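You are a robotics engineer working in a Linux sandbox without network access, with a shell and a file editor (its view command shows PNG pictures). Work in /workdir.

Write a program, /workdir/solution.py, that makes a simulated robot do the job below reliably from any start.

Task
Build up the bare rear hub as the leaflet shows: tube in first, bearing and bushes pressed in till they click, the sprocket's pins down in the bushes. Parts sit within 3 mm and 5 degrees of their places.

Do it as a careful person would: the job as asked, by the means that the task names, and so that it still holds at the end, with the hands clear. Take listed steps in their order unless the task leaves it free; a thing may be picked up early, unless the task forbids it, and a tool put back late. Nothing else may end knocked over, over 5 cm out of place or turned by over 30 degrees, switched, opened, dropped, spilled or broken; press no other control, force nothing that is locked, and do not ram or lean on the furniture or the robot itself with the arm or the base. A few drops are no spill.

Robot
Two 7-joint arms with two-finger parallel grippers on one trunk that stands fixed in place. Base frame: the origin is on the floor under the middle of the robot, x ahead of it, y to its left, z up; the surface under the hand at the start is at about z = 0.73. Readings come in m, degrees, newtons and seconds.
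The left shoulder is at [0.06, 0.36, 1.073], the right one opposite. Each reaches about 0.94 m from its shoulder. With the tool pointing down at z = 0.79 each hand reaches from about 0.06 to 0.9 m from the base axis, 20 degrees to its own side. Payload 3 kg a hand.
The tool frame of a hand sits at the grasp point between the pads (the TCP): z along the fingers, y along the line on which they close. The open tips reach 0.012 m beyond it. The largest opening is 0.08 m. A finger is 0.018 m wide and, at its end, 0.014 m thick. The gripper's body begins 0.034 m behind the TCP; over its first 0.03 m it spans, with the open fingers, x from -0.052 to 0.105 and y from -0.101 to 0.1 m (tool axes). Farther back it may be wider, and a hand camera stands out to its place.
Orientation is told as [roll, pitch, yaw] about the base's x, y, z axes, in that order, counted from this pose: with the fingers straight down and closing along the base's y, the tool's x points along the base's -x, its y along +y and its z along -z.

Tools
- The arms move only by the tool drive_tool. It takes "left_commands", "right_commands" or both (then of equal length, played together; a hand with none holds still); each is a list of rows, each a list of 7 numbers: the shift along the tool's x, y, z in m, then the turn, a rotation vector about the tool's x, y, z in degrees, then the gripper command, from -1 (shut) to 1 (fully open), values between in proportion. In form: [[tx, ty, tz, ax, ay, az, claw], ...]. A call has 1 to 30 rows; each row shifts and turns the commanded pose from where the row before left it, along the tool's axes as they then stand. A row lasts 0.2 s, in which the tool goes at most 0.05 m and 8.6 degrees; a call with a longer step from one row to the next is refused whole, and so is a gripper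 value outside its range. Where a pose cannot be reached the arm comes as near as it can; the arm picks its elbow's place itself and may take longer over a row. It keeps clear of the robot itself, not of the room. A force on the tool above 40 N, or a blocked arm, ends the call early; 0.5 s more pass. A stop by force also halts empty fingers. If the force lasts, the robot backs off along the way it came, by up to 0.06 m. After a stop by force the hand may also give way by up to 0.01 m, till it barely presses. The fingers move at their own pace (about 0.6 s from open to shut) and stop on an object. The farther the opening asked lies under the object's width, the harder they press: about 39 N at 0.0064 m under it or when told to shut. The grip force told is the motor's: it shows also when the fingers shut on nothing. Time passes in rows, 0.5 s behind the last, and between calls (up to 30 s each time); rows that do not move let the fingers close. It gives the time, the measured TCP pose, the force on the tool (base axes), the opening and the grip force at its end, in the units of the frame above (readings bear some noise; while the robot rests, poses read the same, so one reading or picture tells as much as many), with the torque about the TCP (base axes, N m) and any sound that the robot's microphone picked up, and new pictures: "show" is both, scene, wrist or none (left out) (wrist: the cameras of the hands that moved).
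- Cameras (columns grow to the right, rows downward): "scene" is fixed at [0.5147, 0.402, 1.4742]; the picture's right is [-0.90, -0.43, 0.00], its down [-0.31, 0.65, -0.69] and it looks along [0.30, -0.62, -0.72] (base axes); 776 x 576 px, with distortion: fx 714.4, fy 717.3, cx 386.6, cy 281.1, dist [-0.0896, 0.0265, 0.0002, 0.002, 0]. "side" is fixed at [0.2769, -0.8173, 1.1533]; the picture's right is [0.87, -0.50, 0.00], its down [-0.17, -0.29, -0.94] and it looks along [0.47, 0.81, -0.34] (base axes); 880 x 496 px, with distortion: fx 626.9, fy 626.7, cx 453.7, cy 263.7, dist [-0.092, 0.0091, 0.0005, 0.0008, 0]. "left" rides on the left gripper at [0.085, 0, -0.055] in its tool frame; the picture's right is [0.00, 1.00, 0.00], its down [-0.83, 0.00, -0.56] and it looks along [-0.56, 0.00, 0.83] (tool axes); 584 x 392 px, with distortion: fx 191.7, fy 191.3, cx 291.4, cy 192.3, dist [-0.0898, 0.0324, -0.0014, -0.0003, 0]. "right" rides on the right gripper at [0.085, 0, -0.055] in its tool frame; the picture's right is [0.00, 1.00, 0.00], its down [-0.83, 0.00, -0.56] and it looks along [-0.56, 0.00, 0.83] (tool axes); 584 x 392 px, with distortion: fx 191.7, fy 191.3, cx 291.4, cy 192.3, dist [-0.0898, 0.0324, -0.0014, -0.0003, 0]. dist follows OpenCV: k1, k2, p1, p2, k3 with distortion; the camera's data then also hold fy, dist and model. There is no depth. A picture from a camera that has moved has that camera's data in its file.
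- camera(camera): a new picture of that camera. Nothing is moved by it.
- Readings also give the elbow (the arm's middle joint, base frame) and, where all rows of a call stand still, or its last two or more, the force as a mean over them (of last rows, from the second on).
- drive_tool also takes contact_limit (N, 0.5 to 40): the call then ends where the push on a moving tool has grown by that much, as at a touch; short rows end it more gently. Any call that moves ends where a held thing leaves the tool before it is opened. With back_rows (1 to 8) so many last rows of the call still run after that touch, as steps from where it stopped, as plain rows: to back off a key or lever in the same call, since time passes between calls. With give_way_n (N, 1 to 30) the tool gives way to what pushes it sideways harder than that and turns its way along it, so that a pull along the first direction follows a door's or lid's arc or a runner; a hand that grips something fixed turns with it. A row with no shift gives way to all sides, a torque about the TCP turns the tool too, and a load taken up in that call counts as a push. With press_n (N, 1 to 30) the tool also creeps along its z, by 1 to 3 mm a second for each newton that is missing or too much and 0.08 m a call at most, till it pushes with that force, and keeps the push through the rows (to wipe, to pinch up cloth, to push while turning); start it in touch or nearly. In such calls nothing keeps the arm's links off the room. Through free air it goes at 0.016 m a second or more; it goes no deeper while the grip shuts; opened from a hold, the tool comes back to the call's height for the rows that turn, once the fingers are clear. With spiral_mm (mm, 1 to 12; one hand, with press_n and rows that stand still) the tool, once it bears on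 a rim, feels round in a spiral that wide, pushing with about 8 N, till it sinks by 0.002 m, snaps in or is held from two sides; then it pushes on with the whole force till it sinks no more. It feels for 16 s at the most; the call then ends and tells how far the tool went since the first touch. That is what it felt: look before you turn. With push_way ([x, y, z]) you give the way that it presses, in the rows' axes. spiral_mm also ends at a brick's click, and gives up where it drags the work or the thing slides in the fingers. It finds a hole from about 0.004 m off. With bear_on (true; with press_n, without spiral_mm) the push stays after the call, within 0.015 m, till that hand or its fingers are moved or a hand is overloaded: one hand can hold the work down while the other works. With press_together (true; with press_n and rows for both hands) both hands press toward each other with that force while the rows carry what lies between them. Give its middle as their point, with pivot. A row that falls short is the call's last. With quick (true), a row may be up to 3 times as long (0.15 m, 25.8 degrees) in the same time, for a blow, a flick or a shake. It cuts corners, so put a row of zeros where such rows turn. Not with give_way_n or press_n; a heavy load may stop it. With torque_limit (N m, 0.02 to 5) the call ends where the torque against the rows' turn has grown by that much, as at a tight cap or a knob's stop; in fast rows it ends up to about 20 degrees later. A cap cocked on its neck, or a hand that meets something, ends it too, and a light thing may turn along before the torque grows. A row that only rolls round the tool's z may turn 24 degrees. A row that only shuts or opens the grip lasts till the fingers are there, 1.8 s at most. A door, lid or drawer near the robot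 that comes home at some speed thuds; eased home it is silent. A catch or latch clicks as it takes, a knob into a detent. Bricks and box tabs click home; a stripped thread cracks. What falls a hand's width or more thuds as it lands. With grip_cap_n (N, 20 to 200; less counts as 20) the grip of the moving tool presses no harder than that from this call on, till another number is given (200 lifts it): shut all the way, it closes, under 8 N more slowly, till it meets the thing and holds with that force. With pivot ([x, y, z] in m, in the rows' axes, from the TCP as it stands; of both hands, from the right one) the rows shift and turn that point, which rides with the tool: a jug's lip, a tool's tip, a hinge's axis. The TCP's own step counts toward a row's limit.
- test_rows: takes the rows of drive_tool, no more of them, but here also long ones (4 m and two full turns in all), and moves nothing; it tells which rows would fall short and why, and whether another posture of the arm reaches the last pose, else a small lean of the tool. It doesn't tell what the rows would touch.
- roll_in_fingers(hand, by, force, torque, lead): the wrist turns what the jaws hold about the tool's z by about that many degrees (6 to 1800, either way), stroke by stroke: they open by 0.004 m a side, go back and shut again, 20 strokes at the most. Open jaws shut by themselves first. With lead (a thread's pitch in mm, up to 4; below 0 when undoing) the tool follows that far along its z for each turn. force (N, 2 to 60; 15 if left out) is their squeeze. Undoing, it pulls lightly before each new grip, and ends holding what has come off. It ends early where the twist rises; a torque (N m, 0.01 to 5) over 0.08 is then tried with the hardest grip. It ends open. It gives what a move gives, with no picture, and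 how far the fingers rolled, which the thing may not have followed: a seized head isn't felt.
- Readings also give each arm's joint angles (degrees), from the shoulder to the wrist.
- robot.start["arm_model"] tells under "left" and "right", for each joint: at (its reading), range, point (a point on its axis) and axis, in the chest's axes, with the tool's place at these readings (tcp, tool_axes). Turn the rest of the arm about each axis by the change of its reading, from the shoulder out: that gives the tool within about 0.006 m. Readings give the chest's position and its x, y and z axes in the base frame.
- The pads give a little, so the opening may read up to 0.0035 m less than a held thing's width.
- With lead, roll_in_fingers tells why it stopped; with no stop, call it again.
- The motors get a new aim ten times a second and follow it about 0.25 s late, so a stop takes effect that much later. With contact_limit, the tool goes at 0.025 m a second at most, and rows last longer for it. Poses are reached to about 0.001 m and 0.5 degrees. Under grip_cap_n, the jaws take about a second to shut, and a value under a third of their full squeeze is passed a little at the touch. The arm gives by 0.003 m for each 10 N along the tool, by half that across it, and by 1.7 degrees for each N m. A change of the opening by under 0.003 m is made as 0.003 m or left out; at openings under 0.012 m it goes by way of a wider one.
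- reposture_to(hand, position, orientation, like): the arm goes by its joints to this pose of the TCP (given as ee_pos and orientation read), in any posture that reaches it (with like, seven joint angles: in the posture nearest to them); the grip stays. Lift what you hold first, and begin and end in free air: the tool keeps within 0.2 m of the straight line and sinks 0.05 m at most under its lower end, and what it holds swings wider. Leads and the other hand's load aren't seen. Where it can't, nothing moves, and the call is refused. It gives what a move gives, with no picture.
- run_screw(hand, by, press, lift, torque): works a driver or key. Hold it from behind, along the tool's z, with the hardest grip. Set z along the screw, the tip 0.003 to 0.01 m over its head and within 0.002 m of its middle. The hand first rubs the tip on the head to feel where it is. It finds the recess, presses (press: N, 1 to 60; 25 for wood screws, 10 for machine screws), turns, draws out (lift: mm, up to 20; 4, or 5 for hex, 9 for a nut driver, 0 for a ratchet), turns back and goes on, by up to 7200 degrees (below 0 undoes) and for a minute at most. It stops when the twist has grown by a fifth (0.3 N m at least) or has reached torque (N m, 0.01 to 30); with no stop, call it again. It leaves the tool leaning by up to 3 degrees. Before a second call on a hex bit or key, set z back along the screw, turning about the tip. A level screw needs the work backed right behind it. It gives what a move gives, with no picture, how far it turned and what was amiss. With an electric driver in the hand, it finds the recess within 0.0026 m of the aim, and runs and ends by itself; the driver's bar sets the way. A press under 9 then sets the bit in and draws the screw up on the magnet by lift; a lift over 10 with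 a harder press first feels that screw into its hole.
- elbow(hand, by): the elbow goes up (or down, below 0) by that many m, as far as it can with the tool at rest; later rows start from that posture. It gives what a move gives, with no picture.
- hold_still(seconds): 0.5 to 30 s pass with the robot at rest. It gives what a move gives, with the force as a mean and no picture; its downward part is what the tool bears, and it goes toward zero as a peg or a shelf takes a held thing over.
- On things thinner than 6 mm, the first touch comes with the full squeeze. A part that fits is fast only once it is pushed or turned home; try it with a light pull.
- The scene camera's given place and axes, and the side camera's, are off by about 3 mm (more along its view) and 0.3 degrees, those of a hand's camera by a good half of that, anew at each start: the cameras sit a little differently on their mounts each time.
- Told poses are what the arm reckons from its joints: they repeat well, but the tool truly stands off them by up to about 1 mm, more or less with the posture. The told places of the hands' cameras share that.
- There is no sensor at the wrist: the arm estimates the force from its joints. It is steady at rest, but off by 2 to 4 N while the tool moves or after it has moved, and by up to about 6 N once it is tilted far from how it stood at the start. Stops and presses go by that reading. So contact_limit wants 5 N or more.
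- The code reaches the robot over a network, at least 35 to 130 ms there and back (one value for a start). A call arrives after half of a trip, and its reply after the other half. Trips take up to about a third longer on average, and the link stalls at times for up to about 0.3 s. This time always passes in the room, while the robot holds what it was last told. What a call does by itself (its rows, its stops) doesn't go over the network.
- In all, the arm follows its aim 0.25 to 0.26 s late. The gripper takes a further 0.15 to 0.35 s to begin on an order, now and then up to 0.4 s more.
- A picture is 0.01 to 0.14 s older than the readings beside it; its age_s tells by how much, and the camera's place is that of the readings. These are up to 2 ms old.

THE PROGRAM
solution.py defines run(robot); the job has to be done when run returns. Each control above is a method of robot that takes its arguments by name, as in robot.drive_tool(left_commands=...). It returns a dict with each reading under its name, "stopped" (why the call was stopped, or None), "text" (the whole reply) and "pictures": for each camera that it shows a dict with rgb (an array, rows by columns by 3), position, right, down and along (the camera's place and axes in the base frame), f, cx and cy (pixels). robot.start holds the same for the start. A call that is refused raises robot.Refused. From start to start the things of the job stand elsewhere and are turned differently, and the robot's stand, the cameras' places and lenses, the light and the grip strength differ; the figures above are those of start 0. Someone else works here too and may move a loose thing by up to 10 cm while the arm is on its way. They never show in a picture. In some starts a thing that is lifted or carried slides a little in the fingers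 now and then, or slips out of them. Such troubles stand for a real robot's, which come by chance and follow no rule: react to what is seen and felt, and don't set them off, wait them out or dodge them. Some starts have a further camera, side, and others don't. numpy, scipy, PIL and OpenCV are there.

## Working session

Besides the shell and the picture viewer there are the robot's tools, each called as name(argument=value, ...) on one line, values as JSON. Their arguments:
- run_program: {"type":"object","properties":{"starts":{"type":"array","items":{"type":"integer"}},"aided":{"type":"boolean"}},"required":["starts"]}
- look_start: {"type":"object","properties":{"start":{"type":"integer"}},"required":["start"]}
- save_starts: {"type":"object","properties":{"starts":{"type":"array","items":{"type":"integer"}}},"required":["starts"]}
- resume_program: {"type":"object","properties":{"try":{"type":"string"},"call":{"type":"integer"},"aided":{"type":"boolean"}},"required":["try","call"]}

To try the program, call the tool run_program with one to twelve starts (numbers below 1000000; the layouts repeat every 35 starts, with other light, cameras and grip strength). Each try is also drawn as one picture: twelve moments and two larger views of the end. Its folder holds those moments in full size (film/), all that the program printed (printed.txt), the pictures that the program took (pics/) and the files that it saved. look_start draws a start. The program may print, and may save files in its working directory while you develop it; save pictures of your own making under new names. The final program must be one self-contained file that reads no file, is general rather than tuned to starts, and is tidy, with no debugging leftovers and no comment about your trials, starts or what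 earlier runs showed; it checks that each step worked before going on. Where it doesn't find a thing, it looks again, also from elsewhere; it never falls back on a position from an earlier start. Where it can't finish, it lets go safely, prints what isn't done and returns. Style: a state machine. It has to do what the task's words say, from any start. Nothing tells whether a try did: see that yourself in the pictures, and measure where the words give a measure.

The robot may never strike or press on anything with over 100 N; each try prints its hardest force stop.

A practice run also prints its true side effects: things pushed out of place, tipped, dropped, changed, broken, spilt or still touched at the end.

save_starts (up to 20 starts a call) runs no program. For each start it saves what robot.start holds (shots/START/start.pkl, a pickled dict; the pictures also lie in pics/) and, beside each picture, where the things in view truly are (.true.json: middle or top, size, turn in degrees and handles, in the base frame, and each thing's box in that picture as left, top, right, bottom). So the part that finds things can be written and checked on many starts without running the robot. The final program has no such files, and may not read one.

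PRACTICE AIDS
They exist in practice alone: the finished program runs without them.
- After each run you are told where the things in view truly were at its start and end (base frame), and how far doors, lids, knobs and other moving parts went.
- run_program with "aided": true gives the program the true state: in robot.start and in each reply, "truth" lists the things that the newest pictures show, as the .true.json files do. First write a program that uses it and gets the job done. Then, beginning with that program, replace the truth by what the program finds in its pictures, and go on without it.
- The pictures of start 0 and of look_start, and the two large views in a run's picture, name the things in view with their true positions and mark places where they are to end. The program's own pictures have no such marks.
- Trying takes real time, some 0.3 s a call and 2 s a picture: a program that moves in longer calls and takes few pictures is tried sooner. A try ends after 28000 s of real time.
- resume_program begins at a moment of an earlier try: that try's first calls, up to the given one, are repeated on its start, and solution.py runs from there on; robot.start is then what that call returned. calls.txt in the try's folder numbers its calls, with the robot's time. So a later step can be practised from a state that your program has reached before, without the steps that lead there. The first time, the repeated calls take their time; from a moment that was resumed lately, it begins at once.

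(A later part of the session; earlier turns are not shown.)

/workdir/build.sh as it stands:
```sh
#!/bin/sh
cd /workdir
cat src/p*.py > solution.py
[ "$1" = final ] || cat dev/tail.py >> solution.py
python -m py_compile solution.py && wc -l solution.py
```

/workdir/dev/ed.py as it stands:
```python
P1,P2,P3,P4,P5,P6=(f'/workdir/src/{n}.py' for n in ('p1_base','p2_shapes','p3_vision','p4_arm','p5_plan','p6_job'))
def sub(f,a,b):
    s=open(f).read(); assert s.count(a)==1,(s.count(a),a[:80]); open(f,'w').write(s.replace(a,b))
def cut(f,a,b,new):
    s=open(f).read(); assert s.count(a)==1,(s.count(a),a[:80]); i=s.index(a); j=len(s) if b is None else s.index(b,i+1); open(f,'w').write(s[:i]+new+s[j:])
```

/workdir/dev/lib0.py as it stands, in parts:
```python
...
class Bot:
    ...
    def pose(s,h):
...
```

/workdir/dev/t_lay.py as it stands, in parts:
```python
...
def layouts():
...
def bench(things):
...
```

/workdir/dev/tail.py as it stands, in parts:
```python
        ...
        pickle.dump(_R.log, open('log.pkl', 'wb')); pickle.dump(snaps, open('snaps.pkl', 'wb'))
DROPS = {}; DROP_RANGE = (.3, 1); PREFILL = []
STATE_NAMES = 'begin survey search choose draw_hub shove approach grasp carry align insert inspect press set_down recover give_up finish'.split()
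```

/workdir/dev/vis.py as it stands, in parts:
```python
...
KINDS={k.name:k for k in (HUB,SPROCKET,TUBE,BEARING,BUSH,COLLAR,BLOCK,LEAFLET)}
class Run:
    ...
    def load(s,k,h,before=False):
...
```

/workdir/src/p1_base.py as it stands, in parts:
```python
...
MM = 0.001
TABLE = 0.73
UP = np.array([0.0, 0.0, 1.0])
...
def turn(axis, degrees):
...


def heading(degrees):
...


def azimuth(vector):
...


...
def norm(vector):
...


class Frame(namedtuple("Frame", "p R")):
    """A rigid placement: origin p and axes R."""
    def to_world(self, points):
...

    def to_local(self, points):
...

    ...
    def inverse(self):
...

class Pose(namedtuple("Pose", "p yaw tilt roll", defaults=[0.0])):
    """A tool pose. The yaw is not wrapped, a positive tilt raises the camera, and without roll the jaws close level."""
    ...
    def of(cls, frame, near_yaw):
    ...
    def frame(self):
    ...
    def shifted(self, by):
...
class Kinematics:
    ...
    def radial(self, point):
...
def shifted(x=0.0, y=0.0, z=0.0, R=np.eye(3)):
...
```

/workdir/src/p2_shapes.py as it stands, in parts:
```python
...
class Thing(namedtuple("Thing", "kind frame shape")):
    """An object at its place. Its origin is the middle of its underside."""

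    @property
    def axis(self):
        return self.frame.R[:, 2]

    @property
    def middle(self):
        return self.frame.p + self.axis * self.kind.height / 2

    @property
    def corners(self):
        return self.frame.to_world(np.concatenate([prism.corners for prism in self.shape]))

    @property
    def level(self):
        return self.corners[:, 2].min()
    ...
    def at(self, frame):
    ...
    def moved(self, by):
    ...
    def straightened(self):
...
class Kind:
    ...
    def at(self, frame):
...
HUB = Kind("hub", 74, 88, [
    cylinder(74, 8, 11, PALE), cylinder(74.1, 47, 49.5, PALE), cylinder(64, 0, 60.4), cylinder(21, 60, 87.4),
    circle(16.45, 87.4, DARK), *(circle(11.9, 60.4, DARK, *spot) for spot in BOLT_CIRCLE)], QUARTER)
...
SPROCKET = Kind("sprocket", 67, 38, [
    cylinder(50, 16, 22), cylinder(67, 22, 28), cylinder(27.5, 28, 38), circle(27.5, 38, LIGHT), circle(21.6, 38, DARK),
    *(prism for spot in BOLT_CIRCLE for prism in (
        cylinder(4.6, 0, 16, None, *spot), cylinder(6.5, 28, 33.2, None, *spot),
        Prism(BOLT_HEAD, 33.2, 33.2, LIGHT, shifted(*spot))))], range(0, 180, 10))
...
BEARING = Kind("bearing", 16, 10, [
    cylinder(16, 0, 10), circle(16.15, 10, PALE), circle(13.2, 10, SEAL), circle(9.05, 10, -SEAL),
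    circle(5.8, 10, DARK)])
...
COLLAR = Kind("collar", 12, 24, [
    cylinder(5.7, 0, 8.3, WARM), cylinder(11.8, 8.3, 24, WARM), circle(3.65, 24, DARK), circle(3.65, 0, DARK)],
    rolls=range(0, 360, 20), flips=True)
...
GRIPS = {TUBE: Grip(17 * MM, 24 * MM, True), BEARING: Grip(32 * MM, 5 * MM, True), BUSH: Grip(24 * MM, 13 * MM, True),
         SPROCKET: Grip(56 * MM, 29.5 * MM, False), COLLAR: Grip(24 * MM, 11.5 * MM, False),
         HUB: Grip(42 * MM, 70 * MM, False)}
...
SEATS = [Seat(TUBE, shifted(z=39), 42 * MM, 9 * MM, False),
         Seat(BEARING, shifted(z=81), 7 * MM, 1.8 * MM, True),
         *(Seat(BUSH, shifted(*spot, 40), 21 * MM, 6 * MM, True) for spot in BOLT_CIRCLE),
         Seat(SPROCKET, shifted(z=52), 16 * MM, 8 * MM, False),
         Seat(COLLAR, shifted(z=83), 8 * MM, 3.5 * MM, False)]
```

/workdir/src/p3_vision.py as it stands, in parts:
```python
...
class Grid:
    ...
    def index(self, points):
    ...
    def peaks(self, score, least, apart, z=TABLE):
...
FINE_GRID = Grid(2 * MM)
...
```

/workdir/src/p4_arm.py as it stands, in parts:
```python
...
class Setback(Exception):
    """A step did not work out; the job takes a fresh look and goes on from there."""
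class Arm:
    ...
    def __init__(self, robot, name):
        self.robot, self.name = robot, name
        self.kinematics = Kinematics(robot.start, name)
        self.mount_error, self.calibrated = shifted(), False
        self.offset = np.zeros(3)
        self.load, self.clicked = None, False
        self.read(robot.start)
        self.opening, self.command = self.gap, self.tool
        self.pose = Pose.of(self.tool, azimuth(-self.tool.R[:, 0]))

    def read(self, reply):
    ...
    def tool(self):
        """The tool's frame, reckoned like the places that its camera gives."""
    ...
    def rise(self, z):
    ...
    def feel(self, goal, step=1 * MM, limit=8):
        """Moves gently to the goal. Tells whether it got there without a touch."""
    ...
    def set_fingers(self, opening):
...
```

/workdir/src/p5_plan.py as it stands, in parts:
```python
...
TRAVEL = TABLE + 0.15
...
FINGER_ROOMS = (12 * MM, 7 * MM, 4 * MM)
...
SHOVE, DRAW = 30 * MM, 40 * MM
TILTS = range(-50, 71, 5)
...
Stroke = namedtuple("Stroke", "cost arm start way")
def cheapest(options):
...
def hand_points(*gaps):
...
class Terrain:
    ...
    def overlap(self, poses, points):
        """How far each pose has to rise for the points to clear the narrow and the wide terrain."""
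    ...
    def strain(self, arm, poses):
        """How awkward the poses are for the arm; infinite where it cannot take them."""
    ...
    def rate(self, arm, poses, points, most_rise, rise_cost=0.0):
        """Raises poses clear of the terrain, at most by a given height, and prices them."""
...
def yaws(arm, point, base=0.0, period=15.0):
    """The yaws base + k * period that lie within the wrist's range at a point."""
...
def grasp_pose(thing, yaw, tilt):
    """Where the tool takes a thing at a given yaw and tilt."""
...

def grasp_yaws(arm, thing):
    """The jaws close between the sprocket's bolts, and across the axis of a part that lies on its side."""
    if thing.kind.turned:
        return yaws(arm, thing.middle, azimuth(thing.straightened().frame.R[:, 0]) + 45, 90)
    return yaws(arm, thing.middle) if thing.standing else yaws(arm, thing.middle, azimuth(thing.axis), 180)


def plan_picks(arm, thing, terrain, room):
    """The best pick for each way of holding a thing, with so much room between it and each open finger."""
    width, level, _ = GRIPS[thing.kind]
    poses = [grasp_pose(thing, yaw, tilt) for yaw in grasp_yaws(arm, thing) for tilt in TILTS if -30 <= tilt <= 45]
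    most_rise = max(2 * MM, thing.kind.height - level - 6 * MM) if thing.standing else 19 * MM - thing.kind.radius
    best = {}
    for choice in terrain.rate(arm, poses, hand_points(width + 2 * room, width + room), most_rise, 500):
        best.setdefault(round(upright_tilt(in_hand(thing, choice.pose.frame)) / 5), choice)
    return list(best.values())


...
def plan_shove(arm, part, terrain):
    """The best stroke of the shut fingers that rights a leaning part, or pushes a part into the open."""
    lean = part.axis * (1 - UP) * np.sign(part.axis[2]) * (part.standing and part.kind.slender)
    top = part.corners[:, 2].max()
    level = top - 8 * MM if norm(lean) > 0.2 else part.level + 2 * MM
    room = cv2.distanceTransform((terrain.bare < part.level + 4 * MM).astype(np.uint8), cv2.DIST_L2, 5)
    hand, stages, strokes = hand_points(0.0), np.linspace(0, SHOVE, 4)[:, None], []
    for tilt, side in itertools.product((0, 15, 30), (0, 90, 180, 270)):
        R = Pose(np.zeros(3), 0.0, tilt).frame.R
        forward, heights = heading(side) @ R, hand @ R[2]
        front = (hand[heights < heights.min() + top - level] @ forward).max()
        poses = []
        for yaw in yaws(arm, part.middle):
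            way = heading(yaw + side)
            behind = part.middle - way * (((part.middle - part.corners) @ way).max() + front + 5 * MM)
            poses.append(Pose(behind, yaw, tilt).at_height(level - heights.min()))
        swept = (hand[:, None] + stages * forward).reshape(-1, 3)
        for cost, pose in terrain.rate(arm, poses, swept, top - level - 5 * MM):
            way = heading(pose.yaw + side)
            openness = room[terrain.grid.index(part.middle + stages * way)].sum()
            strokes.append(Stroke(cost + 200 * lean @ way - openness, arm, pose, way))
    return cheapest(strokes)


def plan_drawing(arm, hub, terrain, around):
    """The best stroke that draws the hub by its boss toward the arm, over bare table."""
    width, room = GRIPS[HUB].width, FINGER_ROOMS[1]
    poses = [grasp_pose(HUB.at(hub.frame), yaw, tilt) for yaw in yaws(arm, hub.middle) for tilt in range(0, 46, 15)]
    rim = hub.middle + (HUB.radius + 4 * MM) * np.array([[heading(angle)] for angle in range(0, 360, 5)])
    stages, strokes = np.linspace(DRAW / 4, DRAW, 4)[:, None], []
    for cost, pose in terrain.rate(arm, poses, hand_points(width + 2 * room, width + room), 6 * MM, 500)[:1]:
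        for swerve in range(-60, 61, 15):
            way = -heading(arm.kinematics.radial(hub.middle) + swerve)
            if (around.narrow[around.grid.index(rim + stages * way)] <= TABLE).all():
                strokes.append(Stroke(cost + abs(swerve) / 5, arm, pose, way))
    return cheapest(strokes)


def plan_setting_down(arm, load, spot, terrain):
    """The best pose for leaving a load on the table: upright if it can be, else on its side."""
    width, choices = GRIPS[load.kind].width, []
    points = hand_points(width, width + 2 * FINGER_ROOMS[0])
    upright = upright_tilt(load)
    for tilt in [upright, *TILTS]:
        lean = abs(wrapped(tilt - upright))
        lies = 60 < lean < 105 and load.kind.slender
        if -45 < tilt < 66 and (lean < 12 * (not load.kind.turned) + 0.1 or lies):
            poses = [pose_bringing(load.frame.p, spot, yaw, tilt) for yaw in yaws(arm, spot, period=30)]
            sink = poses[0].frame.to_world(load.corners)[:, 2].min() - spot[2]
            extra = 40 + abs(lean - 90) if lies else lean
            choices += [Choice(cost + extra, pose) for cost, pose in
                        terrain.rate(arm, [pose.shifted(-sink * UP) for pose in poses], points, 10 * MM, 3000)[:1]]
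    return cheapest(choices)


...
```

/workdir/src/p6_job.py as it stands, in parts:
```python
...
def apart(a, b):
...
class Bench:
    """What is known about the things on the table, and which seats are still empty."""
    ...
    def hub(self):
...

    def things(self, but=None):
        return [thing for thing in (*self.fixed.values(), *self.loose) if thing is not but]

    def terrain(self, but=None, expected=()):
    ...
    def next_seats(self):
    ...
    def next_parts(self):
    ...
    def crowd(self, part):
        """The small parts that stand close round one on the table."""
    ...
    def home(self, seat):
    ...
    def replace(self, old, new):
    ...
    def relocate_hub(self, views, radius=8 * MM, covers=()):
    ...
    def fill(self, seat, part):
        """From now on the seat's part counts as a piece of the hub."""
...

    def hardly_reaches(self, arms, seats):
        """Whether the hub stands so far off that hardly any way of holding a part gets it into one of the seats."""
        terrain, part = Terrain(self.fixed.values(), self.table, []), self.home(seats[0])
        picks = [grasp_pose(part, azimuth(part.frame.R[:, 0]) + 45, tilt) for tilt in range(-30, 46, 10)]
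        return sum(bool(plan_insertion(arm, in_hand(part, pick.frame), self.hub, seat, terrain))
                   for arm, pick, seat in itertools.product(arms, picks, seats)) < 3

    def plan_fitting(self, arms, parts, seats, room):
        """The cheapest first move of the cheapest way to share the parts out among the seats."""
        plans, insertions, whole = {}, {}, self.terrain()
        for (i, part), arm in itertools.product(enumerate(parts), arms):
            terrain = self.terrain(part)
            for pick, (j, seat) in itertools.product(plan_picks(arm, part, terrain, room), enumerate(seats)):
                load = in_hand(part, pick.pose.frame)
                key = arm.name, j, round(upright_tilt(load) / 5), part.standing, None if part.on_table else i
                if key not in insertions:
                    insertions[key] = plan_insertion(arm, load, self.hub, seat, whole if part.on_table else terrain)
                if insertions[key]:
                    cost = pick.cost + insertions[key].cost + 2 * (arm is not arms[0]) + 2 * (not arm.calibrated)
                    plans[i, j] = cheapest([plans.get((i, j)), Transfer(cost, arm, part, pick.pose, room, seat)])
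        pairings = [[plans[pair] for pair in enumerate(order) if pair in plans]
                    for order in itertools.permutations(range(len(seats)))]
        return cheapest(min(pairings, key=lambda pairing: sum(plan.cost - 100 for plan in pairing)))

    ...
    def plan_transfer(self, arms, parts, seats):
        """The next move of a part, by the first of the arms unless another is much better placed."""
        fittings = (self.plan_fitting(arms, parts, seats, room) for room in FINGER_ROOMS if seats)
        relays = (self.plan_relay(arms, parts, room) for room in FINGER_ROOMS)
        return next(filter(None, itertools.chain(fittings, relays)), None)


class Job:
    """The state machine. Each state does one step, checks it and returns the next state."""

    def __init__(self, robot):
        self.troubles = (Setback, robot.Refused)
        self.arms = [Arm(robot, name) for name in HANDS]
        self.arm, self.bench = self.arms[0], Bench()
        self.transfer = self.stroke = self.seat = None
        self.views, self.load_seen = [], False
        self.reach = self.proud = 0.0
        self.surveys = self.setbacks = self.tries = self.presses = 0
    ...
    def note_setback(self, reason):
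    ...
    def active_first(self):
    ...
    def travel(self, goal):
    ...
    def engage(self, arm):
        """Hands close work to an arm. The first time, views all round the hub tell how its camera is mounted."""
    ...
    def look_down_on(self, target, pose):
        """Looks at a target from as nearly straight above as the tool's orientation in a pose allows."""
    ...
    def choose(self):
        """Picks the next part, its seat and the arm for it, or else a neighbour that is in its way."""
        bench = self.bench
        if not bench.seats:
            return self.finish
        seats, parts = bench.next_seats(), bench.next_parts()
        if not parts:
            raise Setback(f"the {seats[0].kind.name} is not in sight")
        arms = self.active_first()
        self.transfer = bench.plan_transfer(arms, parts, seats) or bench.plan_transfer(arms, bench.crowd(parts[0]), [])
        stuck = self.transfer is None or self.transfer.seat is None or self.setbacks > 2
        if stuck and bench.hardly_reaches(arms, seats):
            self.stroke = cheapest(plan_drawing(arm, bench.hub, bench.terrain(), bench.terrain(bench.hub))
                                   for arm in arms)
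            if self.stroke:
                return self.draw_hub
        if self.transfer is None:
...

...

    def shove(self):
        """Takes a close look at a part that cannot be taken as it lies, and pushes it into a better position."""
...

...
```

```bash
cd /workdir/dev; cat > t_lay2.py <<'EOF'
import sys; __name__='x'; exec(open('t_lay.py').read())
LY=layouts()
for k,kind,n in ((0,BEARING,1),(13,BEARING,1),(9,COLLAR,7),(32,COLLAR,7)):
    B=bench(LY[k])
    for seat in SEATS[:n]: B.replace(B.next_parts()[0],None); B.fill(seat,B.home(seat))
    p=B.next_parts()[0]; ter=B.terrain(p); w=GRIPS[kind].width
    print('layout',k,[(t.kind.name[:3],(t.frame.p*1000).round()[:2]) for t in B.things() if apart(t.frame.p,p.middle)<.2])
    for arm in arms:
        for tilt in range(-45,56,5):
            poses=[grasp_pose(p,y,tilt) for y in yaws(arm,p.middle,period=5)]
            nar,_=ter.overlap(poses,hand_points(w+.014,w+.007)); ok=np.isfinite(ter.strain(arm,[p.shifted(max(0,x)*UP) for p,x in zip(poses,nar)]))
            s=' '.join('%d:%.0f'%(p.yaw,x*1000) for p,x,o in zip(poses,nar,ok) if o and x<(.003 if kind is BEARING else .0075))
            if s: print(' ',arm.name[0],tilt,s[:110])
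EOF
python t_lay2.py
```

```text
layout 0 [('lea', array([ 938., -149.])), ('hub', array([ 831., -129.])), ('bea', array([848.,   9.])), ('bus', array([708.,  -6.]))]
  l -30 -50:-4 -45:-4 -40:-4 -35:-4
  l 30 -215:-4
  l 35 -215:-4 -210:3
  l 40 -210:-3
  l 45 -210:-4
  l 50 -210:-4
layout 13 [('bea', array([811., 116.])), ('bus', array([832., -65.])), ('bus', array([686.,  89.])), ('bus', array([635.,  32.])), ('bus', array([638., 129.]))]
  l -30 -100:-4 -95:-4 -90:-4 -85:-4 -80:-4 -75:-4 -70:-4 -65:-4 -60:-4 -55:-4 -50:-4 -45:-4 -40:-4 -35:-4 -30:-4 -25:
  l -25 -105:-4 -100:-4 -95:-4 -90:-4 -85:-4 -80:-3 -75:-4 -70:-4 -65:-4 -60:-4 -55:-4 -50:-4 -45:-4 -40:-4 -35:-4 -30
  l -20 -105:-4 -100:-4 -95:-4 -89:-4 -85:-4 -80:-4 -75:-4 -70:-4 -65:-4 -60:-4 -55:-4 -50:-4 -45:-4 -40:-4 -35:-4 -30
  l -15 -105:-4 -100:-4 -95:-3 -90:-4 -85:-4 -80:-4 -75:-4 -70:-4 -65:-3 -60:-3 -55:-3 -50:-4 -45:-4 -40:-4 -35:-4 -30
  l -10 -110:-4 -105:-4 -100:-4 -95:-4 -90:-4 -85:-4 -80:-4 -75:-4 -70:-4 -65:-4 -60:-4 -55:-4 -50:-4 -45:-4 -40:-4 -3
  l -5 -115:-4 -110:-4 -105:-4 -100:-4 -95:-4 -90:-4 -85:-4 -80:-4 -75:-4 -70:-4 -65:-4 -60:-4 -55:-4 -50:-4 -45:-4 -
  l 0 -220:-4 -215:-4 -210:-4 -205:-4 -200:-4 -195:-4 -190:-4 -185:-4 -180:-4 -175:-4 -170:-4 -165:-4 -160:-4 -155:-
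  l 5 -220:-4 -215:-4 -210:-4 -205:-4 -200:-4 -195:-4 -190:-4 -185:-4 -180:-4 -175:-4 -170:-4 -165:-4 -160:-4 -155:-
  l 10 -215:-4 -210:-4 -205:-4 -200:-4 -195:-4 -190:-4 -185:-4 -180:-4 -175:-4 -170:-4 -165:-4 -160:-4 -155:-4 -150:-
  l 15 -215:-4 -210:-3 -205:-4 -200:-4 -195:-4 -190:-4 -185:-3 -180:-3 -175:-3 -170:-4 -165:-3 -160:-4 -155:-4 -150:-
  l 20 -215:-4 -210:-4 -205:-4 -200:-4 -195:-4 -190:-4 -185:-4 -180:-4 -175:-4 -170:-4 -165:-4 -160:-4 -155:-4 -150:-
  l 25 -210:-4 -205:-4 -200:-4 -195:-4 -190:-4 -185:-4 -180:-4 -175:-4 -170:-4 -165:-4 -160:-4 -155:-4 -150:-4 -145:-
  l 30 -210:-4 -205:-4 -200:-4 -195:-4 -190:-4 -185:-4 -180:-4 -175:-4 -170:-4 -165:-4 -160:-4 -155:-4 -150:-4 -145:-
  l 35 -210:-4 -205:-4 -200:-4 -195:-4 -190:-4 -185:-4 -180:-4 -175:-4 -170:-4 -165:-4 -160:-4 -155:-4 -150:-4 -145:-
  l 40 -205:-4 -200:-4 -195:-4 -190:-4 -185:-4 -180:-4 -175:-4 -170:-4 -165:-4 -160:-4 -155:-4 -150:-4 -145:-4 -140:-
  l 45 -205:-4 -200:-4 -195:-4 -190:-4 -185:-4 -180:-4 -175:-4 -170:-4 -165:-4 -160:-4 -155:-4 -150:-4 -145:-4 -140:-
  l 50 -205:-4 -200:-4 -195:-4 -190:-4 -185:-4 -180:-4 -175:-4 -170:-4 -165:-4 -160:-4 -155:-4 -150:-4 -145:-4 -140:-
  l 55 -180:-1 -175:-1 -170:-1 -165:-1 -160:-1 -155:-1 -150:-1 -145:-1 -140:-1 -135:-1 -130:-1 -125:-1 -120:-1 85:-1 
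layout 9 [('blo', array([ 755., -343.])), ('col', array([ 711., -398.]))]
  r -30 -85:4 -80:6 0:4 5:4 10:4 15:4 20:4 25:4 30:4 35:4 40:4 45:4 50:4 55:4 60:4 65:4 70:4 75:4 80:4 85:4 165:4 170:
  r -25 -90:4 -85:4 -80:6 -5:4 0:4 5:4 10:4 15:4 20:4 25:4 30:4 35:4 40:4 45:4 50:4 55:4 60:4 65:4 70:4 75:4 80:4 85:4
  r -20 -95:4 -90:4 -85:4 -80:5 -5:4 0:4 5:4 10:4 15:4 20:4 25:4 30:4 35:4 40:4 45:4 50:4 55:4 60:4 65:4 70:4 75:4 80:
  r -15 -100:4 -95:4 -90:4 -85:4 -5:4 0:4 5:4 10:4 15:4 20:4 25:4 30:4 35:4 40:4 45:4 50:4 55:4 60:4 65:4 70:4 75:4 80
  r -10 -105:3 -100:3 -95:3 -90:3 -85:3 -80:7 -10:3 -5:3 0:3 5:3 10:3 15:3 20:3 25:3 30:3 35:3 40:3 45:3 50:3 55:3 60:
  r -5 -110:2 -105:2 -100:2 -95:2 -90:2 -85:2 -10:2 -5:2 0:2 5:2 10:2 15:2 20:2 25:2 30:2 35:2 40:2 45:2 50:2 55:2 60
  r 0 -110:2 -105:2 -100:2 -95:2 -90:2 -85:2 -10:2 -5:2 0:2 5:2 10:2 15:2 20:2 25:2 30:2 35:2 40:2 45:2 50:2 55:2 60
  r 5 -110:2 -105:2 -100:2 -95:2 -90:2 -85:2 -15:2 -10:2 -5:2 0:2 5:2 10:2 15:2 20:2 25:2 30:2 35:2 40:2 45:2 50:2 5
  r 10 -110:3 -105:3 -100:3 -95:3 -90:3 -15:3 -10:3 -5:3 0:3 5:3 10:3 15:3 20:3 25:3 30:3 35:3 40:3 45:3 50:3 55:3 60
  r 15 -110:4 -105:4 -100:4 -95:4 -90:4 -15:4 -10:4 -5:4 0:4 5:4 10:4 15:4 20:4 25:4 30:4 35:4 40:4 45:4 50:4 55:4 60
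  r 20 -110:4 -105:4 -100:4 -95:4 -90:4 -15:4 -10:4 -5:4 0:4 5:4 10:4 15:4 20:4 25:4 30:4 35:4 40:4 45:4 50:4 55:4 60
  r 25 -110:4 -105:4 -100:4 -95:4 -90:4 -15:4 -10:4 -5:4 0:4 5:4 10:4 15:4 20:4 25:4 30:4 35:4 40:4 45:4 50:4 55:4 60
  r 30 -110:4 -105:4 -100:4 -95:4 -15:4 -10:4 -5:4 0:4 5:4 10:4 15:4 20:4 25:4 30:4 35:4 40:4 45:4 50:4 55:4 60:4 65:
  r 35 -110:5 -105:5 -100:5 -95:5 -15:5 -10:5 -5:5 0:5 5:5 10:5 15:5 20:5 25:5 30:5 35:5 40:5 45:5 50:5 55:5 60:5 65:
  r 40 -110:5 -105:5 -100:5 -95:5 -90:7 20:5 25:5 30:5 35:5 40:5 45:5 50:5 55:5 60:5 65:5 70:5 75:5 80:5 85:5 90:5 95
  r 45 -110:4 -105:4 -100:4 -95:4 -90:6 -85:7 80:4 85:4 90:5 95:5 100:6
  r 50 -110:4 -105:4 -100:4 -95:4 -90:4 -85:6 80:4 85:4 90:6 95:6 100:7
  r 55 -110:6 -105:6 -100:6 -95:6 -90:6
layout 32 [('lea', array([ 889., -100.])), ('hub', array([ 785., -115.])), ('col', array([848.,  34.]))]
  l -35 -50:4 -45:-2 -40:-2
  l -30 -45:-2 -40:-10
  l -25 -45:1 -40:-10
  l 50 -210:1
  r 40 215:5
```

```bash
cd /workdir/dev; cat > e14.py <<'EOF'
from ed import *
cut(P5, 'def grasp_yaws(', 'def plan_picks(', '''def grasp_yaws(arm, thing, step):
    """The jaws close between the sprocket's bolts, and across the axis of a part that lies on its side."""
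    if thing.kind is SPROCKET:
        return yaws(arm, thing.middle, azimuth(thing.straightened().frame.R[:, 0]) + 45, 90)
    if thing.standing:
        return yaws(arm, thing.middle, period=step)
    return yaws(arm, thing.middle, azimuth(thing.axis), 180)


''')
sub(P5, '''    poses = [grasp_pose(thing, yaw, tilt) for yaw in grasp_yaws(arm, thing) for tilt in TILTS if -30 <= tilt <= 45]
''', '''    poses = [grasp_pose(thing, yaw, tilt) for yaw in grasp_yaws(arm, thing, 15 if room == FINGER_ROOMS[0] else 5)
             for tilt in TILTS if -30 <= tilt <= 45]
''')
cut(P5, 'def plan_drawing(', 'def plan_setting_down(', '''def plan_draws(arms, handle, terrain, around):
    """The best stroke for each direction in which the hub can be drawn over bare table by a handle on its axis."""
    picks = [(arm, pick) for arm in arms for pick in plan_picks(arm, handle, terrain, FINGER_ROOMS[1])]
    rim = handle.middle + (HUB.radius + 4 * MM) * np.array([[heading(angle)] for angle in range(0, 360, 5)])
    stages, strokes = np.linspace(DRAW / 4, DRAW, 4)[:, None], []
    for way in map(heading, range(0, 360, 30)):
        if (around.narrow[around.grid.index(rim + stages * way)] <= TABLE).all():
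            strokes.append(cheapest(Stroke(cost, arm, pose, way) for arm, (cost, pose) in picks
                                    if around.rate(arm, [pose.shifted(DRAW * way)], hand_points(0.08), 0.0)))
    return filter(None, strokes)


''')
sub(P5, '''            openness = room[terrain.grid.index(part.middle + stages * way)].sum()
            strokes.append(Stroke(cost + 200 * lean @ way - openness, arm, pose, way))
    return cheapest(strokes)
''', '''            openness = room[terrain.grid.index(part.middle + stages * way)]
            if norm(lean) > 0.2 or openness[-1] >= min(openness[0], 40 * MM / terrain.grid.step):
                strokes.append(Stroke(cost + 200 * lean @ way - openness.sum(), arm, pose, way))
    ends = [stroke.start.shifted(SHOVE * stroke.way) for stroke in strokes]
    return cheapest(itertools.compress(strokes, np.isfinite(terrain.strain(arm, ends)))) if strokes else None
''')
cut(P6, '    def hardly_reaches(', '    def plan_fitting(', '')
sub(P6, '''        return next(filter(None, itertools.chain(fittings, relays)), None)
''', '''        return next(filter(None, itertools.chain(fittings, relays)), None)

    def plan_drawing(self, arms, parts, seats, bar):
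        """The best stroke that draws the hub to where a part from the table can be fitted at a cost under the bar."""
        parts, strokes = [part for part in parts if part.on_table], []
        for stroke in plan_draws(arms, self.handle, self.terrain(), self.terrain(self.hub)):
            future = copy.copy(self)
            future.fixed = {**self.fixed, "hub": self.hub.moved(DRAW * stroke.way)}
            transfer = future.plan_fitting(arms, parts, seats, FINGER_ROOMS[0])
            if transfer and transfer.cost < bar:
                strokes.append(stroke._replace(cost=stroke.cost + transfer.cost))
        return cheapest(strokes)
''')
sub(P6, '''    def things(self, but=None):''', '''    @property
    def handle(self):
        """What the hub can be taken by: its own boss, or the sprocket once that is on."""
        seat = next(seat for seat in SEATS if seat.kind is SPROCKET)
        return HUB.at(self.hub.frame) if any(seat is other for other in self.seats) else self.home(seat)

    def things(self, but=None):''')
cut(P6, '''        """Picks the next part, its seat and the arm for it''', '    def shove(self):', '''        """Picks the next part, its seat and the arm for it, or else a way to make room for it."""
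        bench = self.bench
        if not bench.seats:
            return self.finish
        arms, parts, seats = self.active_first(), bench.next_parts(), bench.next_seats()
        if not parts:
            raise Setback(f"the {seats[0].kind.name} is not in sight")
        transfer = bench.plan_transfer(arms, parts, seats)
        if transfer is None or self.setbacks > 1:
            bar = transfer.cost - 10 if transfer and transfer.seat else np.inf
            self.stroke = bench.plan_drawing(arms, parts, seats, bar)
            if self.stroke:
                return self.draw_hub
        self.transfer = transfer or bench.plan_transfer(arms, bench.crowd(parts[0]), [])
        if self.transfer is None:
            return self.shove
        self.engage(self.transfer.arm)
        return self.approach

    def draw_hub(self):
        """Slides the hub a little, so that a seat comes within reach or a part beside it gets free."""
        bench, (_, arm, start, way) = self.bench, self.stroke
        width, place = GRIPS[bench.handle.kind].width, bench.hub.frame
        self.engage(arm)
        arm.set_fingers(width + 2 * FINGER_ROOMS[1])
        bench.relocate_hub([self.look_down_on(place.p + 0.06 * UP, start)])
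        start = Pose.of(bench.hub.frame @ place.inverse() @ start.frame, start.yaw)
        self.travel(start.shifted(30 * MM * UP))
        if arm.feel(start, 2 * MM):
            arm.set_fingers(0.0)
        if abs(arm.gap - width) < 4 * MM:
            arm.feel(start.shifted(DRAW * way), 2 * MM, limit=30)
        arm.set_fingers(width + 2 * FINGER_ROOMS[1])
        arm.rise(TRAVEL)
        self.note_setback("the hub had to be drawn aside")
        return self.survey

''')
EOF
python e14.py; cd ..; ./build.sh final; python dev/unused.py; cd dev; cat > t_draw.py <<'EOF'
import sys; __name__='x'; exec(open('t_lay.py').read())
def show(B):
    t0=time.time(); t=B.plan_transfer(arms,B.next_parts(),B.next_seats()); t1=time.time()
    s=B.plan_drawing(arms,B.next_parts(),B.next_seats(),t.cost-10 if t and t.seat else np.inf)
    print(' now',t and (round(t.cost),t.arm.name,t.room,round(t.pick.yaw),round(t.pick.tilt),t.seat is not None),'draw',s and (round(s.cost),s.arm.name,round(s.start.yaw),round(s.start.tilt),s.start.p*1000,round(azimuth(s.way))),round(t1-t0),round(time.time()-t1))
    if s:
        B.fixed['hub']=B.hub.moved(DRAW*s.way); t=B.plan_transfer(arms,B.next_parts(),B.next_seats()); print('   after',round(t.cost),t.arm.name,t.room,round(t.pick.yaw),round(t.pick.tilt),t.seat is not None)
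things,table=pickle.load(open('b117.pkl','rb')); T=[KINDS[n].at(Frame(*f)) for n,f in things]
for x,y,yaw in ((.832,.014,44),(.843,0,0),(.82,0,45),(.80,0,45)):
    B=Bench(); B.table=table; B.fixed={'leaflet':T[0],'hub':B.assembly.at(Frame(np.array([x,y,TABLE]),turn('z',yaw)))}; B.loose=T[2:]
    for i in (0,1,3,4,5): B.fill(SEATS[i],B.home(SEATS[i]))
    print(x,y,yaw,end=''); show(B)
r=Run('021_start126')
for k in (250,325):
    T=r.things(k); B=bench([(t.kind.name,*t.frame) for t in T])
    for s in SEATS[:7]: B.fill(s,B.home(s))
    p=B.next_parts()[0]; s=cheapest(plan_shove(a,p,B.terrain(p)) for a in arms); print(k,'shove',s and (s.start,azimuth(s.way)),end=''); show(B)
EOF
python t_draw.py
```

```text
1706 solution.py
0.832 0.014 44 now None draw (18, 'left', -190, 30, array([832. ,  14. , 814.9]), 150) 9 17
   after 12 left 0.012 -135 15 True
0.843 0 0 now None draw (20, 'left', -200, 30, array([843. ,   0. , 814.9]), 150) 9 10
   after 13 left 0.012 -135 25 True
0.82 0 45 now (19, 'left', 0.012, -135, 25, True) draw None 1 12
0.8 0 45 now (15, 'left', 0.012, -135, 20, True) draw None 1 22
250 shove None now None draw (12, 'left', -177, 15, array([787. ,  28.5, 825.4]), 120) 4 8
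   after 8 right 0.012 150 25 True
325 shove None now (36, 'right', 0.012, 60, -25, True) draw (12, 'left', -175, 15, array([786.6,  28.5, 825.4]), 150) 0 9
   after 8 right 0.012 165 15 True
```

```bash
cd /workdir/dev; cat > e15.py <<'EOF'
from ed import *
sub(P4, '''        self.pose = Pose.of(self.tool, azimuth(-self.tool.R[:, 0]))
''', '''        self.pose = Pose.of(self.tool, self.kinematics.radial(self.tool.p) - self.kinematics.sense * self.joints[6])
''')
EOF
python e15.py; cd ..; sed -i 's/PREFILL = \[\]/PREFILL = [0, 1, 2, 3, 4, 5, 6]/' dev/tail.py; ./build.sh; grep -n "^choose\|^shove" runs/021_start126/diag.txt | sed -n 7,11p
```

```text
1825 solution.py
180:choose #225 t564 left
203:choose #250 t621 left
204:shove #250 t625 left
213:choose #270 t680 left
219:choose #282 t712 right
```

resume_program(try="runs/021_start126", call=249, aided=true)

```text
start 126: the program ran to its end; ended at 613 s after 77 calls; force stops 0; side effects: none; picture: runs/023_start126/film.png
truly, at the start (base frame, m): bare rear hub middle [0.788, 0.029, 0.774], turned -85.0 degrees; black bearing spacer tube middle [0.734, 0.165, 0.751], turned -60.0 degrees; rear sprocket middle [0.583, -0.131, 0.749], turned -149.0 degrees; axle collar middle [0.837, -0.084, 0.742], turned -17.0 degrees; sealed wheel bearing middle [0.782, 0.34, 0.735], turned -45.0 degrees; rubber cush bush middle [0.609, 0.129, 0.744], turned 145.0 degrees; rubber cush bush middle [0.624, 0.046, 0.744], turned -173.0 degrees; rubber cush bush middle [0.564, 0.332, 0.744], turned 26.0 degrees; rubber cush bush middle [0.611, 0.233, 0.744], turned 126.0 degrees; collar block middle [0.775, -0.12, 0.737], turned -90.0 degrees
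truly, at the end (base frame, m): bare rear hub middle [0.756, 0.047, 0.774], turned -85.0 degrees; black bearing spacer tube middle [0.756, 0.047, 0.79], turned -89.0 degrees; rear sprocket middle [0.755, 0.048, 0.801], turned -175.0 degrees; axle collar middle [0.756, 0.048, 0.825], turned 28.0 degrees; sealed wheel bearing middle [0.756, 0.047, 0.816], turned -106.0 degrees; rubber cush bush middle [0.725, 0.073, 0.784], turned 100.0 degrees; rubber cush bush middle [0.782, 0.078, 0.784], turned -157.0 degrees; rubber cush bush middle [0.786, 0.022, 0.784], turned -139.0 degrees; rubber cush bush middle [0.73, 0.017, 0.784], turned 96.0 degrees
Setback: the right hand cannot take the collar.
Setback: the hub had to be drawn aside.
The hub is built up.
```

```bash
cd /workdir; sed -i 's/PREFILL = \[0, 1, 2, 3, 4, 5, 6\]/PREFILL = []/' dev/tail.py; ./build.sh; cd dev; cat > t_move.py <<'EOF'
import sys; __name__='x'; exec(open('t_lay.py').read())
LY=layouts(); rng=np.random.default_rng(int(sys.argv[1])); T_END=time.time()+float(sys.argv[2])
def table_of(B):
    lf=B.fixed['leaflet']; pts=np.array([t.frame.p for t in B.things()]); m=np.zeros_like(B.table)
    loc=lf.frame.to_local(pts); lo=loc.min(0)-.045; hi=loc.max(0)+.045; hi[0]=.2; lo[1]=min(lo[1],-.3); hi[1]=max(hi[1],.3)
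    c=lf.frame.to_world([(lo[0],lo[1],0),(hi[0],lo[1],0),(hi[0],hi[1],0),(lo[0],hi[1],0)]); i,j=FINE_GRID.index(c)
    return cv2.fillConvexPoly(m,np.c_[j,i].astype(np.int32),1)
def spots(B):
    t=B.terrain(); free=cv2.resize((t.bare<=TABLE).astype(np.uint8),B.table.shape[::-1])*B.table
    room=cv2.distanceTransform(free,cv2.DIST_L2,5)*.002; score=np.minimum(room,.08)-.15*np.linalg.norm(FINE_GRID.cells-(.64,0),axis=-1)
    B.bare_spots=FINE_GRID.peaks(np.where(room>.035,score,-1),-.5,.04)
def move(B,t):
    ter=B.terrain(t)
    for _ in range(200):
        n=t.moved(heading(rng.uniform(0,360))*rng.uniform(.03,.1))
        ring=n.middle+np.array([heading(a)*r for a in range(0,360,10) for r in (0,t.kind.radius/2,t.kind.radius+.008)])
        if (ter.bare[ter.grid.index(ring)]<=TABLE).all() and B.table[FINE_GRID.index(ring)].all(): return n
def step(B,log):
    for setbacks in range(6):
        spots(B); parts,seats=B.next_parts(),B.next_seats(); t=B.plan_transfer(arms,parts,seats)
        if t is None or setbacks>1:
            s=B.plan_drawing(arms,parts,seats,t.cost-10 if t and t.seat else np.inf)
            if s: B.fixed['hub']=B.hub.moved(DRAW*s.way); log.append('draw'); continue
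        t=t or B.plan_transfer(arms,B.crowd(parts[0]),[])
        if t is None:
            s=cheapest(plan_shove(a,parts[0],B.terrain(parts[0])) for a in arms)
            if not s: return False
            B.replace(parts[0],parts[0].moved(s.way*.025)); log.append('shove'); continue
        if t.seat: B.replace(t.part,None); B.fill(t.seat,B.home(t.seat)); return True
        B.replace(t.part,t.part.kind.at(Frame(B.bare_spots[0],t.part.frame.R))); log.append('relay')
    return False
n=0
while time.time()<T_END:
    k=int(rng.integers(35)); B=bench(LY[k]); B.table=table_of(B); log=[]; n+=1
    B.loose=[t.kind.at(Frame(np.r_[t.middle[:2],TABLE],t.frame.R if t.axis[2]>.9 else np.eye(3))) for t in B.loose]
    if rng.random()<.15:
        h=move(B,B.hub)
        if not h: continue
        B.fixed['hub']=h; ok=True; what='hub'
        while B.seats and ok: p=B.next_parts()[0]; ok=step(B,log)
    else:
        i=int(rng.choice([0,1,5,6,7]))
        for seat in SEATS[:i]:
            c=B.next_parts(); B.replace(c[rng.integers(len(c))],None); B.fill(seat,B.home(seat))
        p0=B.next_parts()[0]; p=move(B,p0)
        if not p: continue
        B.replace(p0,p); what='part'; ok=step(B,log)
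    if not ok or set(log)-{'relay'}:
        print('OK ' if ok else 'BAD',what,'L%d'%k,p.kind.name,(p.middle[:2]*1000).round(),'hub',(B.hub.middle[:2]*1000).round(),'leaf x%.0f'%(B.fixed['leaflet'].frame.to_local(p.middle)[0]*1000),'sh%.0f'%(1000*min(apart(p.middle,a.kinematics.shoulder) for a in arms)),*log,flush=True)
print('cases',n)
EOF
(OMP_NUM_THREADS=1 python t_move.py 1 1000 > m0.txt 2>&1 &); OMP_NUM_THREADS=1 python t_move.py 2 1000 > m1.txt 2>&1; sleep 45; cat m0.txt m1.txt
```

```text
1825 solution.py
Still running in the background as job /tmp/bash_jobs.1000/9dca21f9733a (pid 7221).
```

```bash
cd /workdir/dev; cat m0.txt m1.txt | cut -c1-130
```

```text
BAD hub L22 tube [751. -48.] hub [ 732. -112.] leaf x-120 sh758 shove shove shove
BAD hub L5 tube [853.  61.] hub [807.  15.] leaf x-38 sh848 shove
OK  part L21 collar [854. -57.] hub [752.  48.] leaf x-33 sh850 draw
OK  part L29 collar [ 853. -127.] hub [756. -26.] leaf x-38 sh827 draw
OK  part L5 tube [870.  15.] hub [763. -83.] leaf x-22 sh880 draw
BAD part L21 collar [866. -38.] hub [786.  28.] leaf x-21 sh868
BAD hub L17 bush [672. -83.] hub [703. -28.] leaf x-206 sh672
OK  hub L32 collar [848.  34.] hub [ 747. -122.] leaf x-40 sh853 draw
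OK  part L21 collar [861. -62.] hub [752.  48.] leaf x-25 sh855 draw
BAD hub L9 tube [809. -59.] hub [ 797. -113.] leaf x-80 sh808 shove
OK  hub L8 collar [ 693. -208.] hub [ 790. -171.] leaf x-248 sh652 draw
cases 151
OK  part L29 collar [ 862. -142.] hub [756. -26.] leaf x-28 sh832 draw
OK  hub L1 collar [619.  46.] hub [790.  65.] leaf x-264 sh641 shove draw
OK  hub L32 collar [848.  34.] hub [749. -73.] leaf x-40 sh853 draw
OK  part L21 collar [848. -55.] hub [752.  48.] leaf x-39 sh845 draw
BAD part L7 tube [952. 279.] hub [777.  17.] leaf x60 sh896 shove
OK  hub L32 collar [848.  34.] hub [719. -48.] leaf x-40 sh853 draw
BAD part L8 bearing [897.  80.] hub [ 832. -175.] leaf x-45 sh883
BAD hub L11 bush [799.  55.] hub [776.  -5.] leaf x-90 sh800
BAD hub L6 tube [ 816. -102.] hub [768. -53.] leaf x-65 sh799 shove
BAD part L19 tube [993. 277.] hub [724.  71.] leaf x110 sh937
BAD hub L4 bush [ 670. -209.] hub [ 739. -208.] leaf x-209 sh629
OK  part L6 collar [821. -67.] hub [711.  33.] leaf x-59 sh816 draw
BAD hub L9 tube [809. -59.] hub [ 769. -114.] leaf x-80 sh808 shove shove
cases 162
```

```bash
cd /workdir/dev; sed -i 's/for r in (0,t.kind.radius\/2,t.kind.radius+.008)/for r in np.arange(t.kind.radius+.008,0,-.006)/; s/if rng.random()<.15:/if rng.random()<float(sys.argv[3]):/; s/for a in range(0,360,10)/for a in range(0,360,5)/' t_move.py; (OMP_NUM_THREADS=1 python t_move.py 3 500 1 > m0.txt 2>&1 &); OMP_NUM_THREADS=1 timeout 560 python t_move.py 4 500 1 > m1.txt 2>&1; sleep 15; cat m0.txt m1.txt | cut -c1-130
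```

```text
OK  hub L29 collar [ 858. -176.] hub [756. -61.] leaf x-33 sh819 draw
OK  hub L32 collar [848.  34.] hub [705. -64.] leaf x-40 sh853 draw
cases 19
OK  hub L20 collar [ 667. -148.] hub [730. 101.] leaf x-60 sh643 draw
OK  hub L18 collar [ 587. -205.] hub [737. -74.] leaf x-299 sh549 draw
OK  hub L21 collar [837. -85.] hub [712.  -6.] leaf x-49 sh825 draw
cases 19
```

```bash
cd /workdir; sed -i "s/^DROPS = {}/DROPS = {'tube':.3,'bearing':.3,'bush':.2,'sprocket':.3,'collar':.3}/" dev/tail.py; ./build.sh; tail -2 solution.py | cut -c1-150
```

```text
1825 solution.py
DROPS = {'tube':.3,'bearing':.3,'bush':.2,'sprocket':.3,'collar':.3}; DROP_RANGE = (.3, 1); PREFILL = []
STATE_NAMES = 'begin survey search choose draw_hub shove approach grasp carry align insert inspect press set_down recover give_up finish'.split()
```

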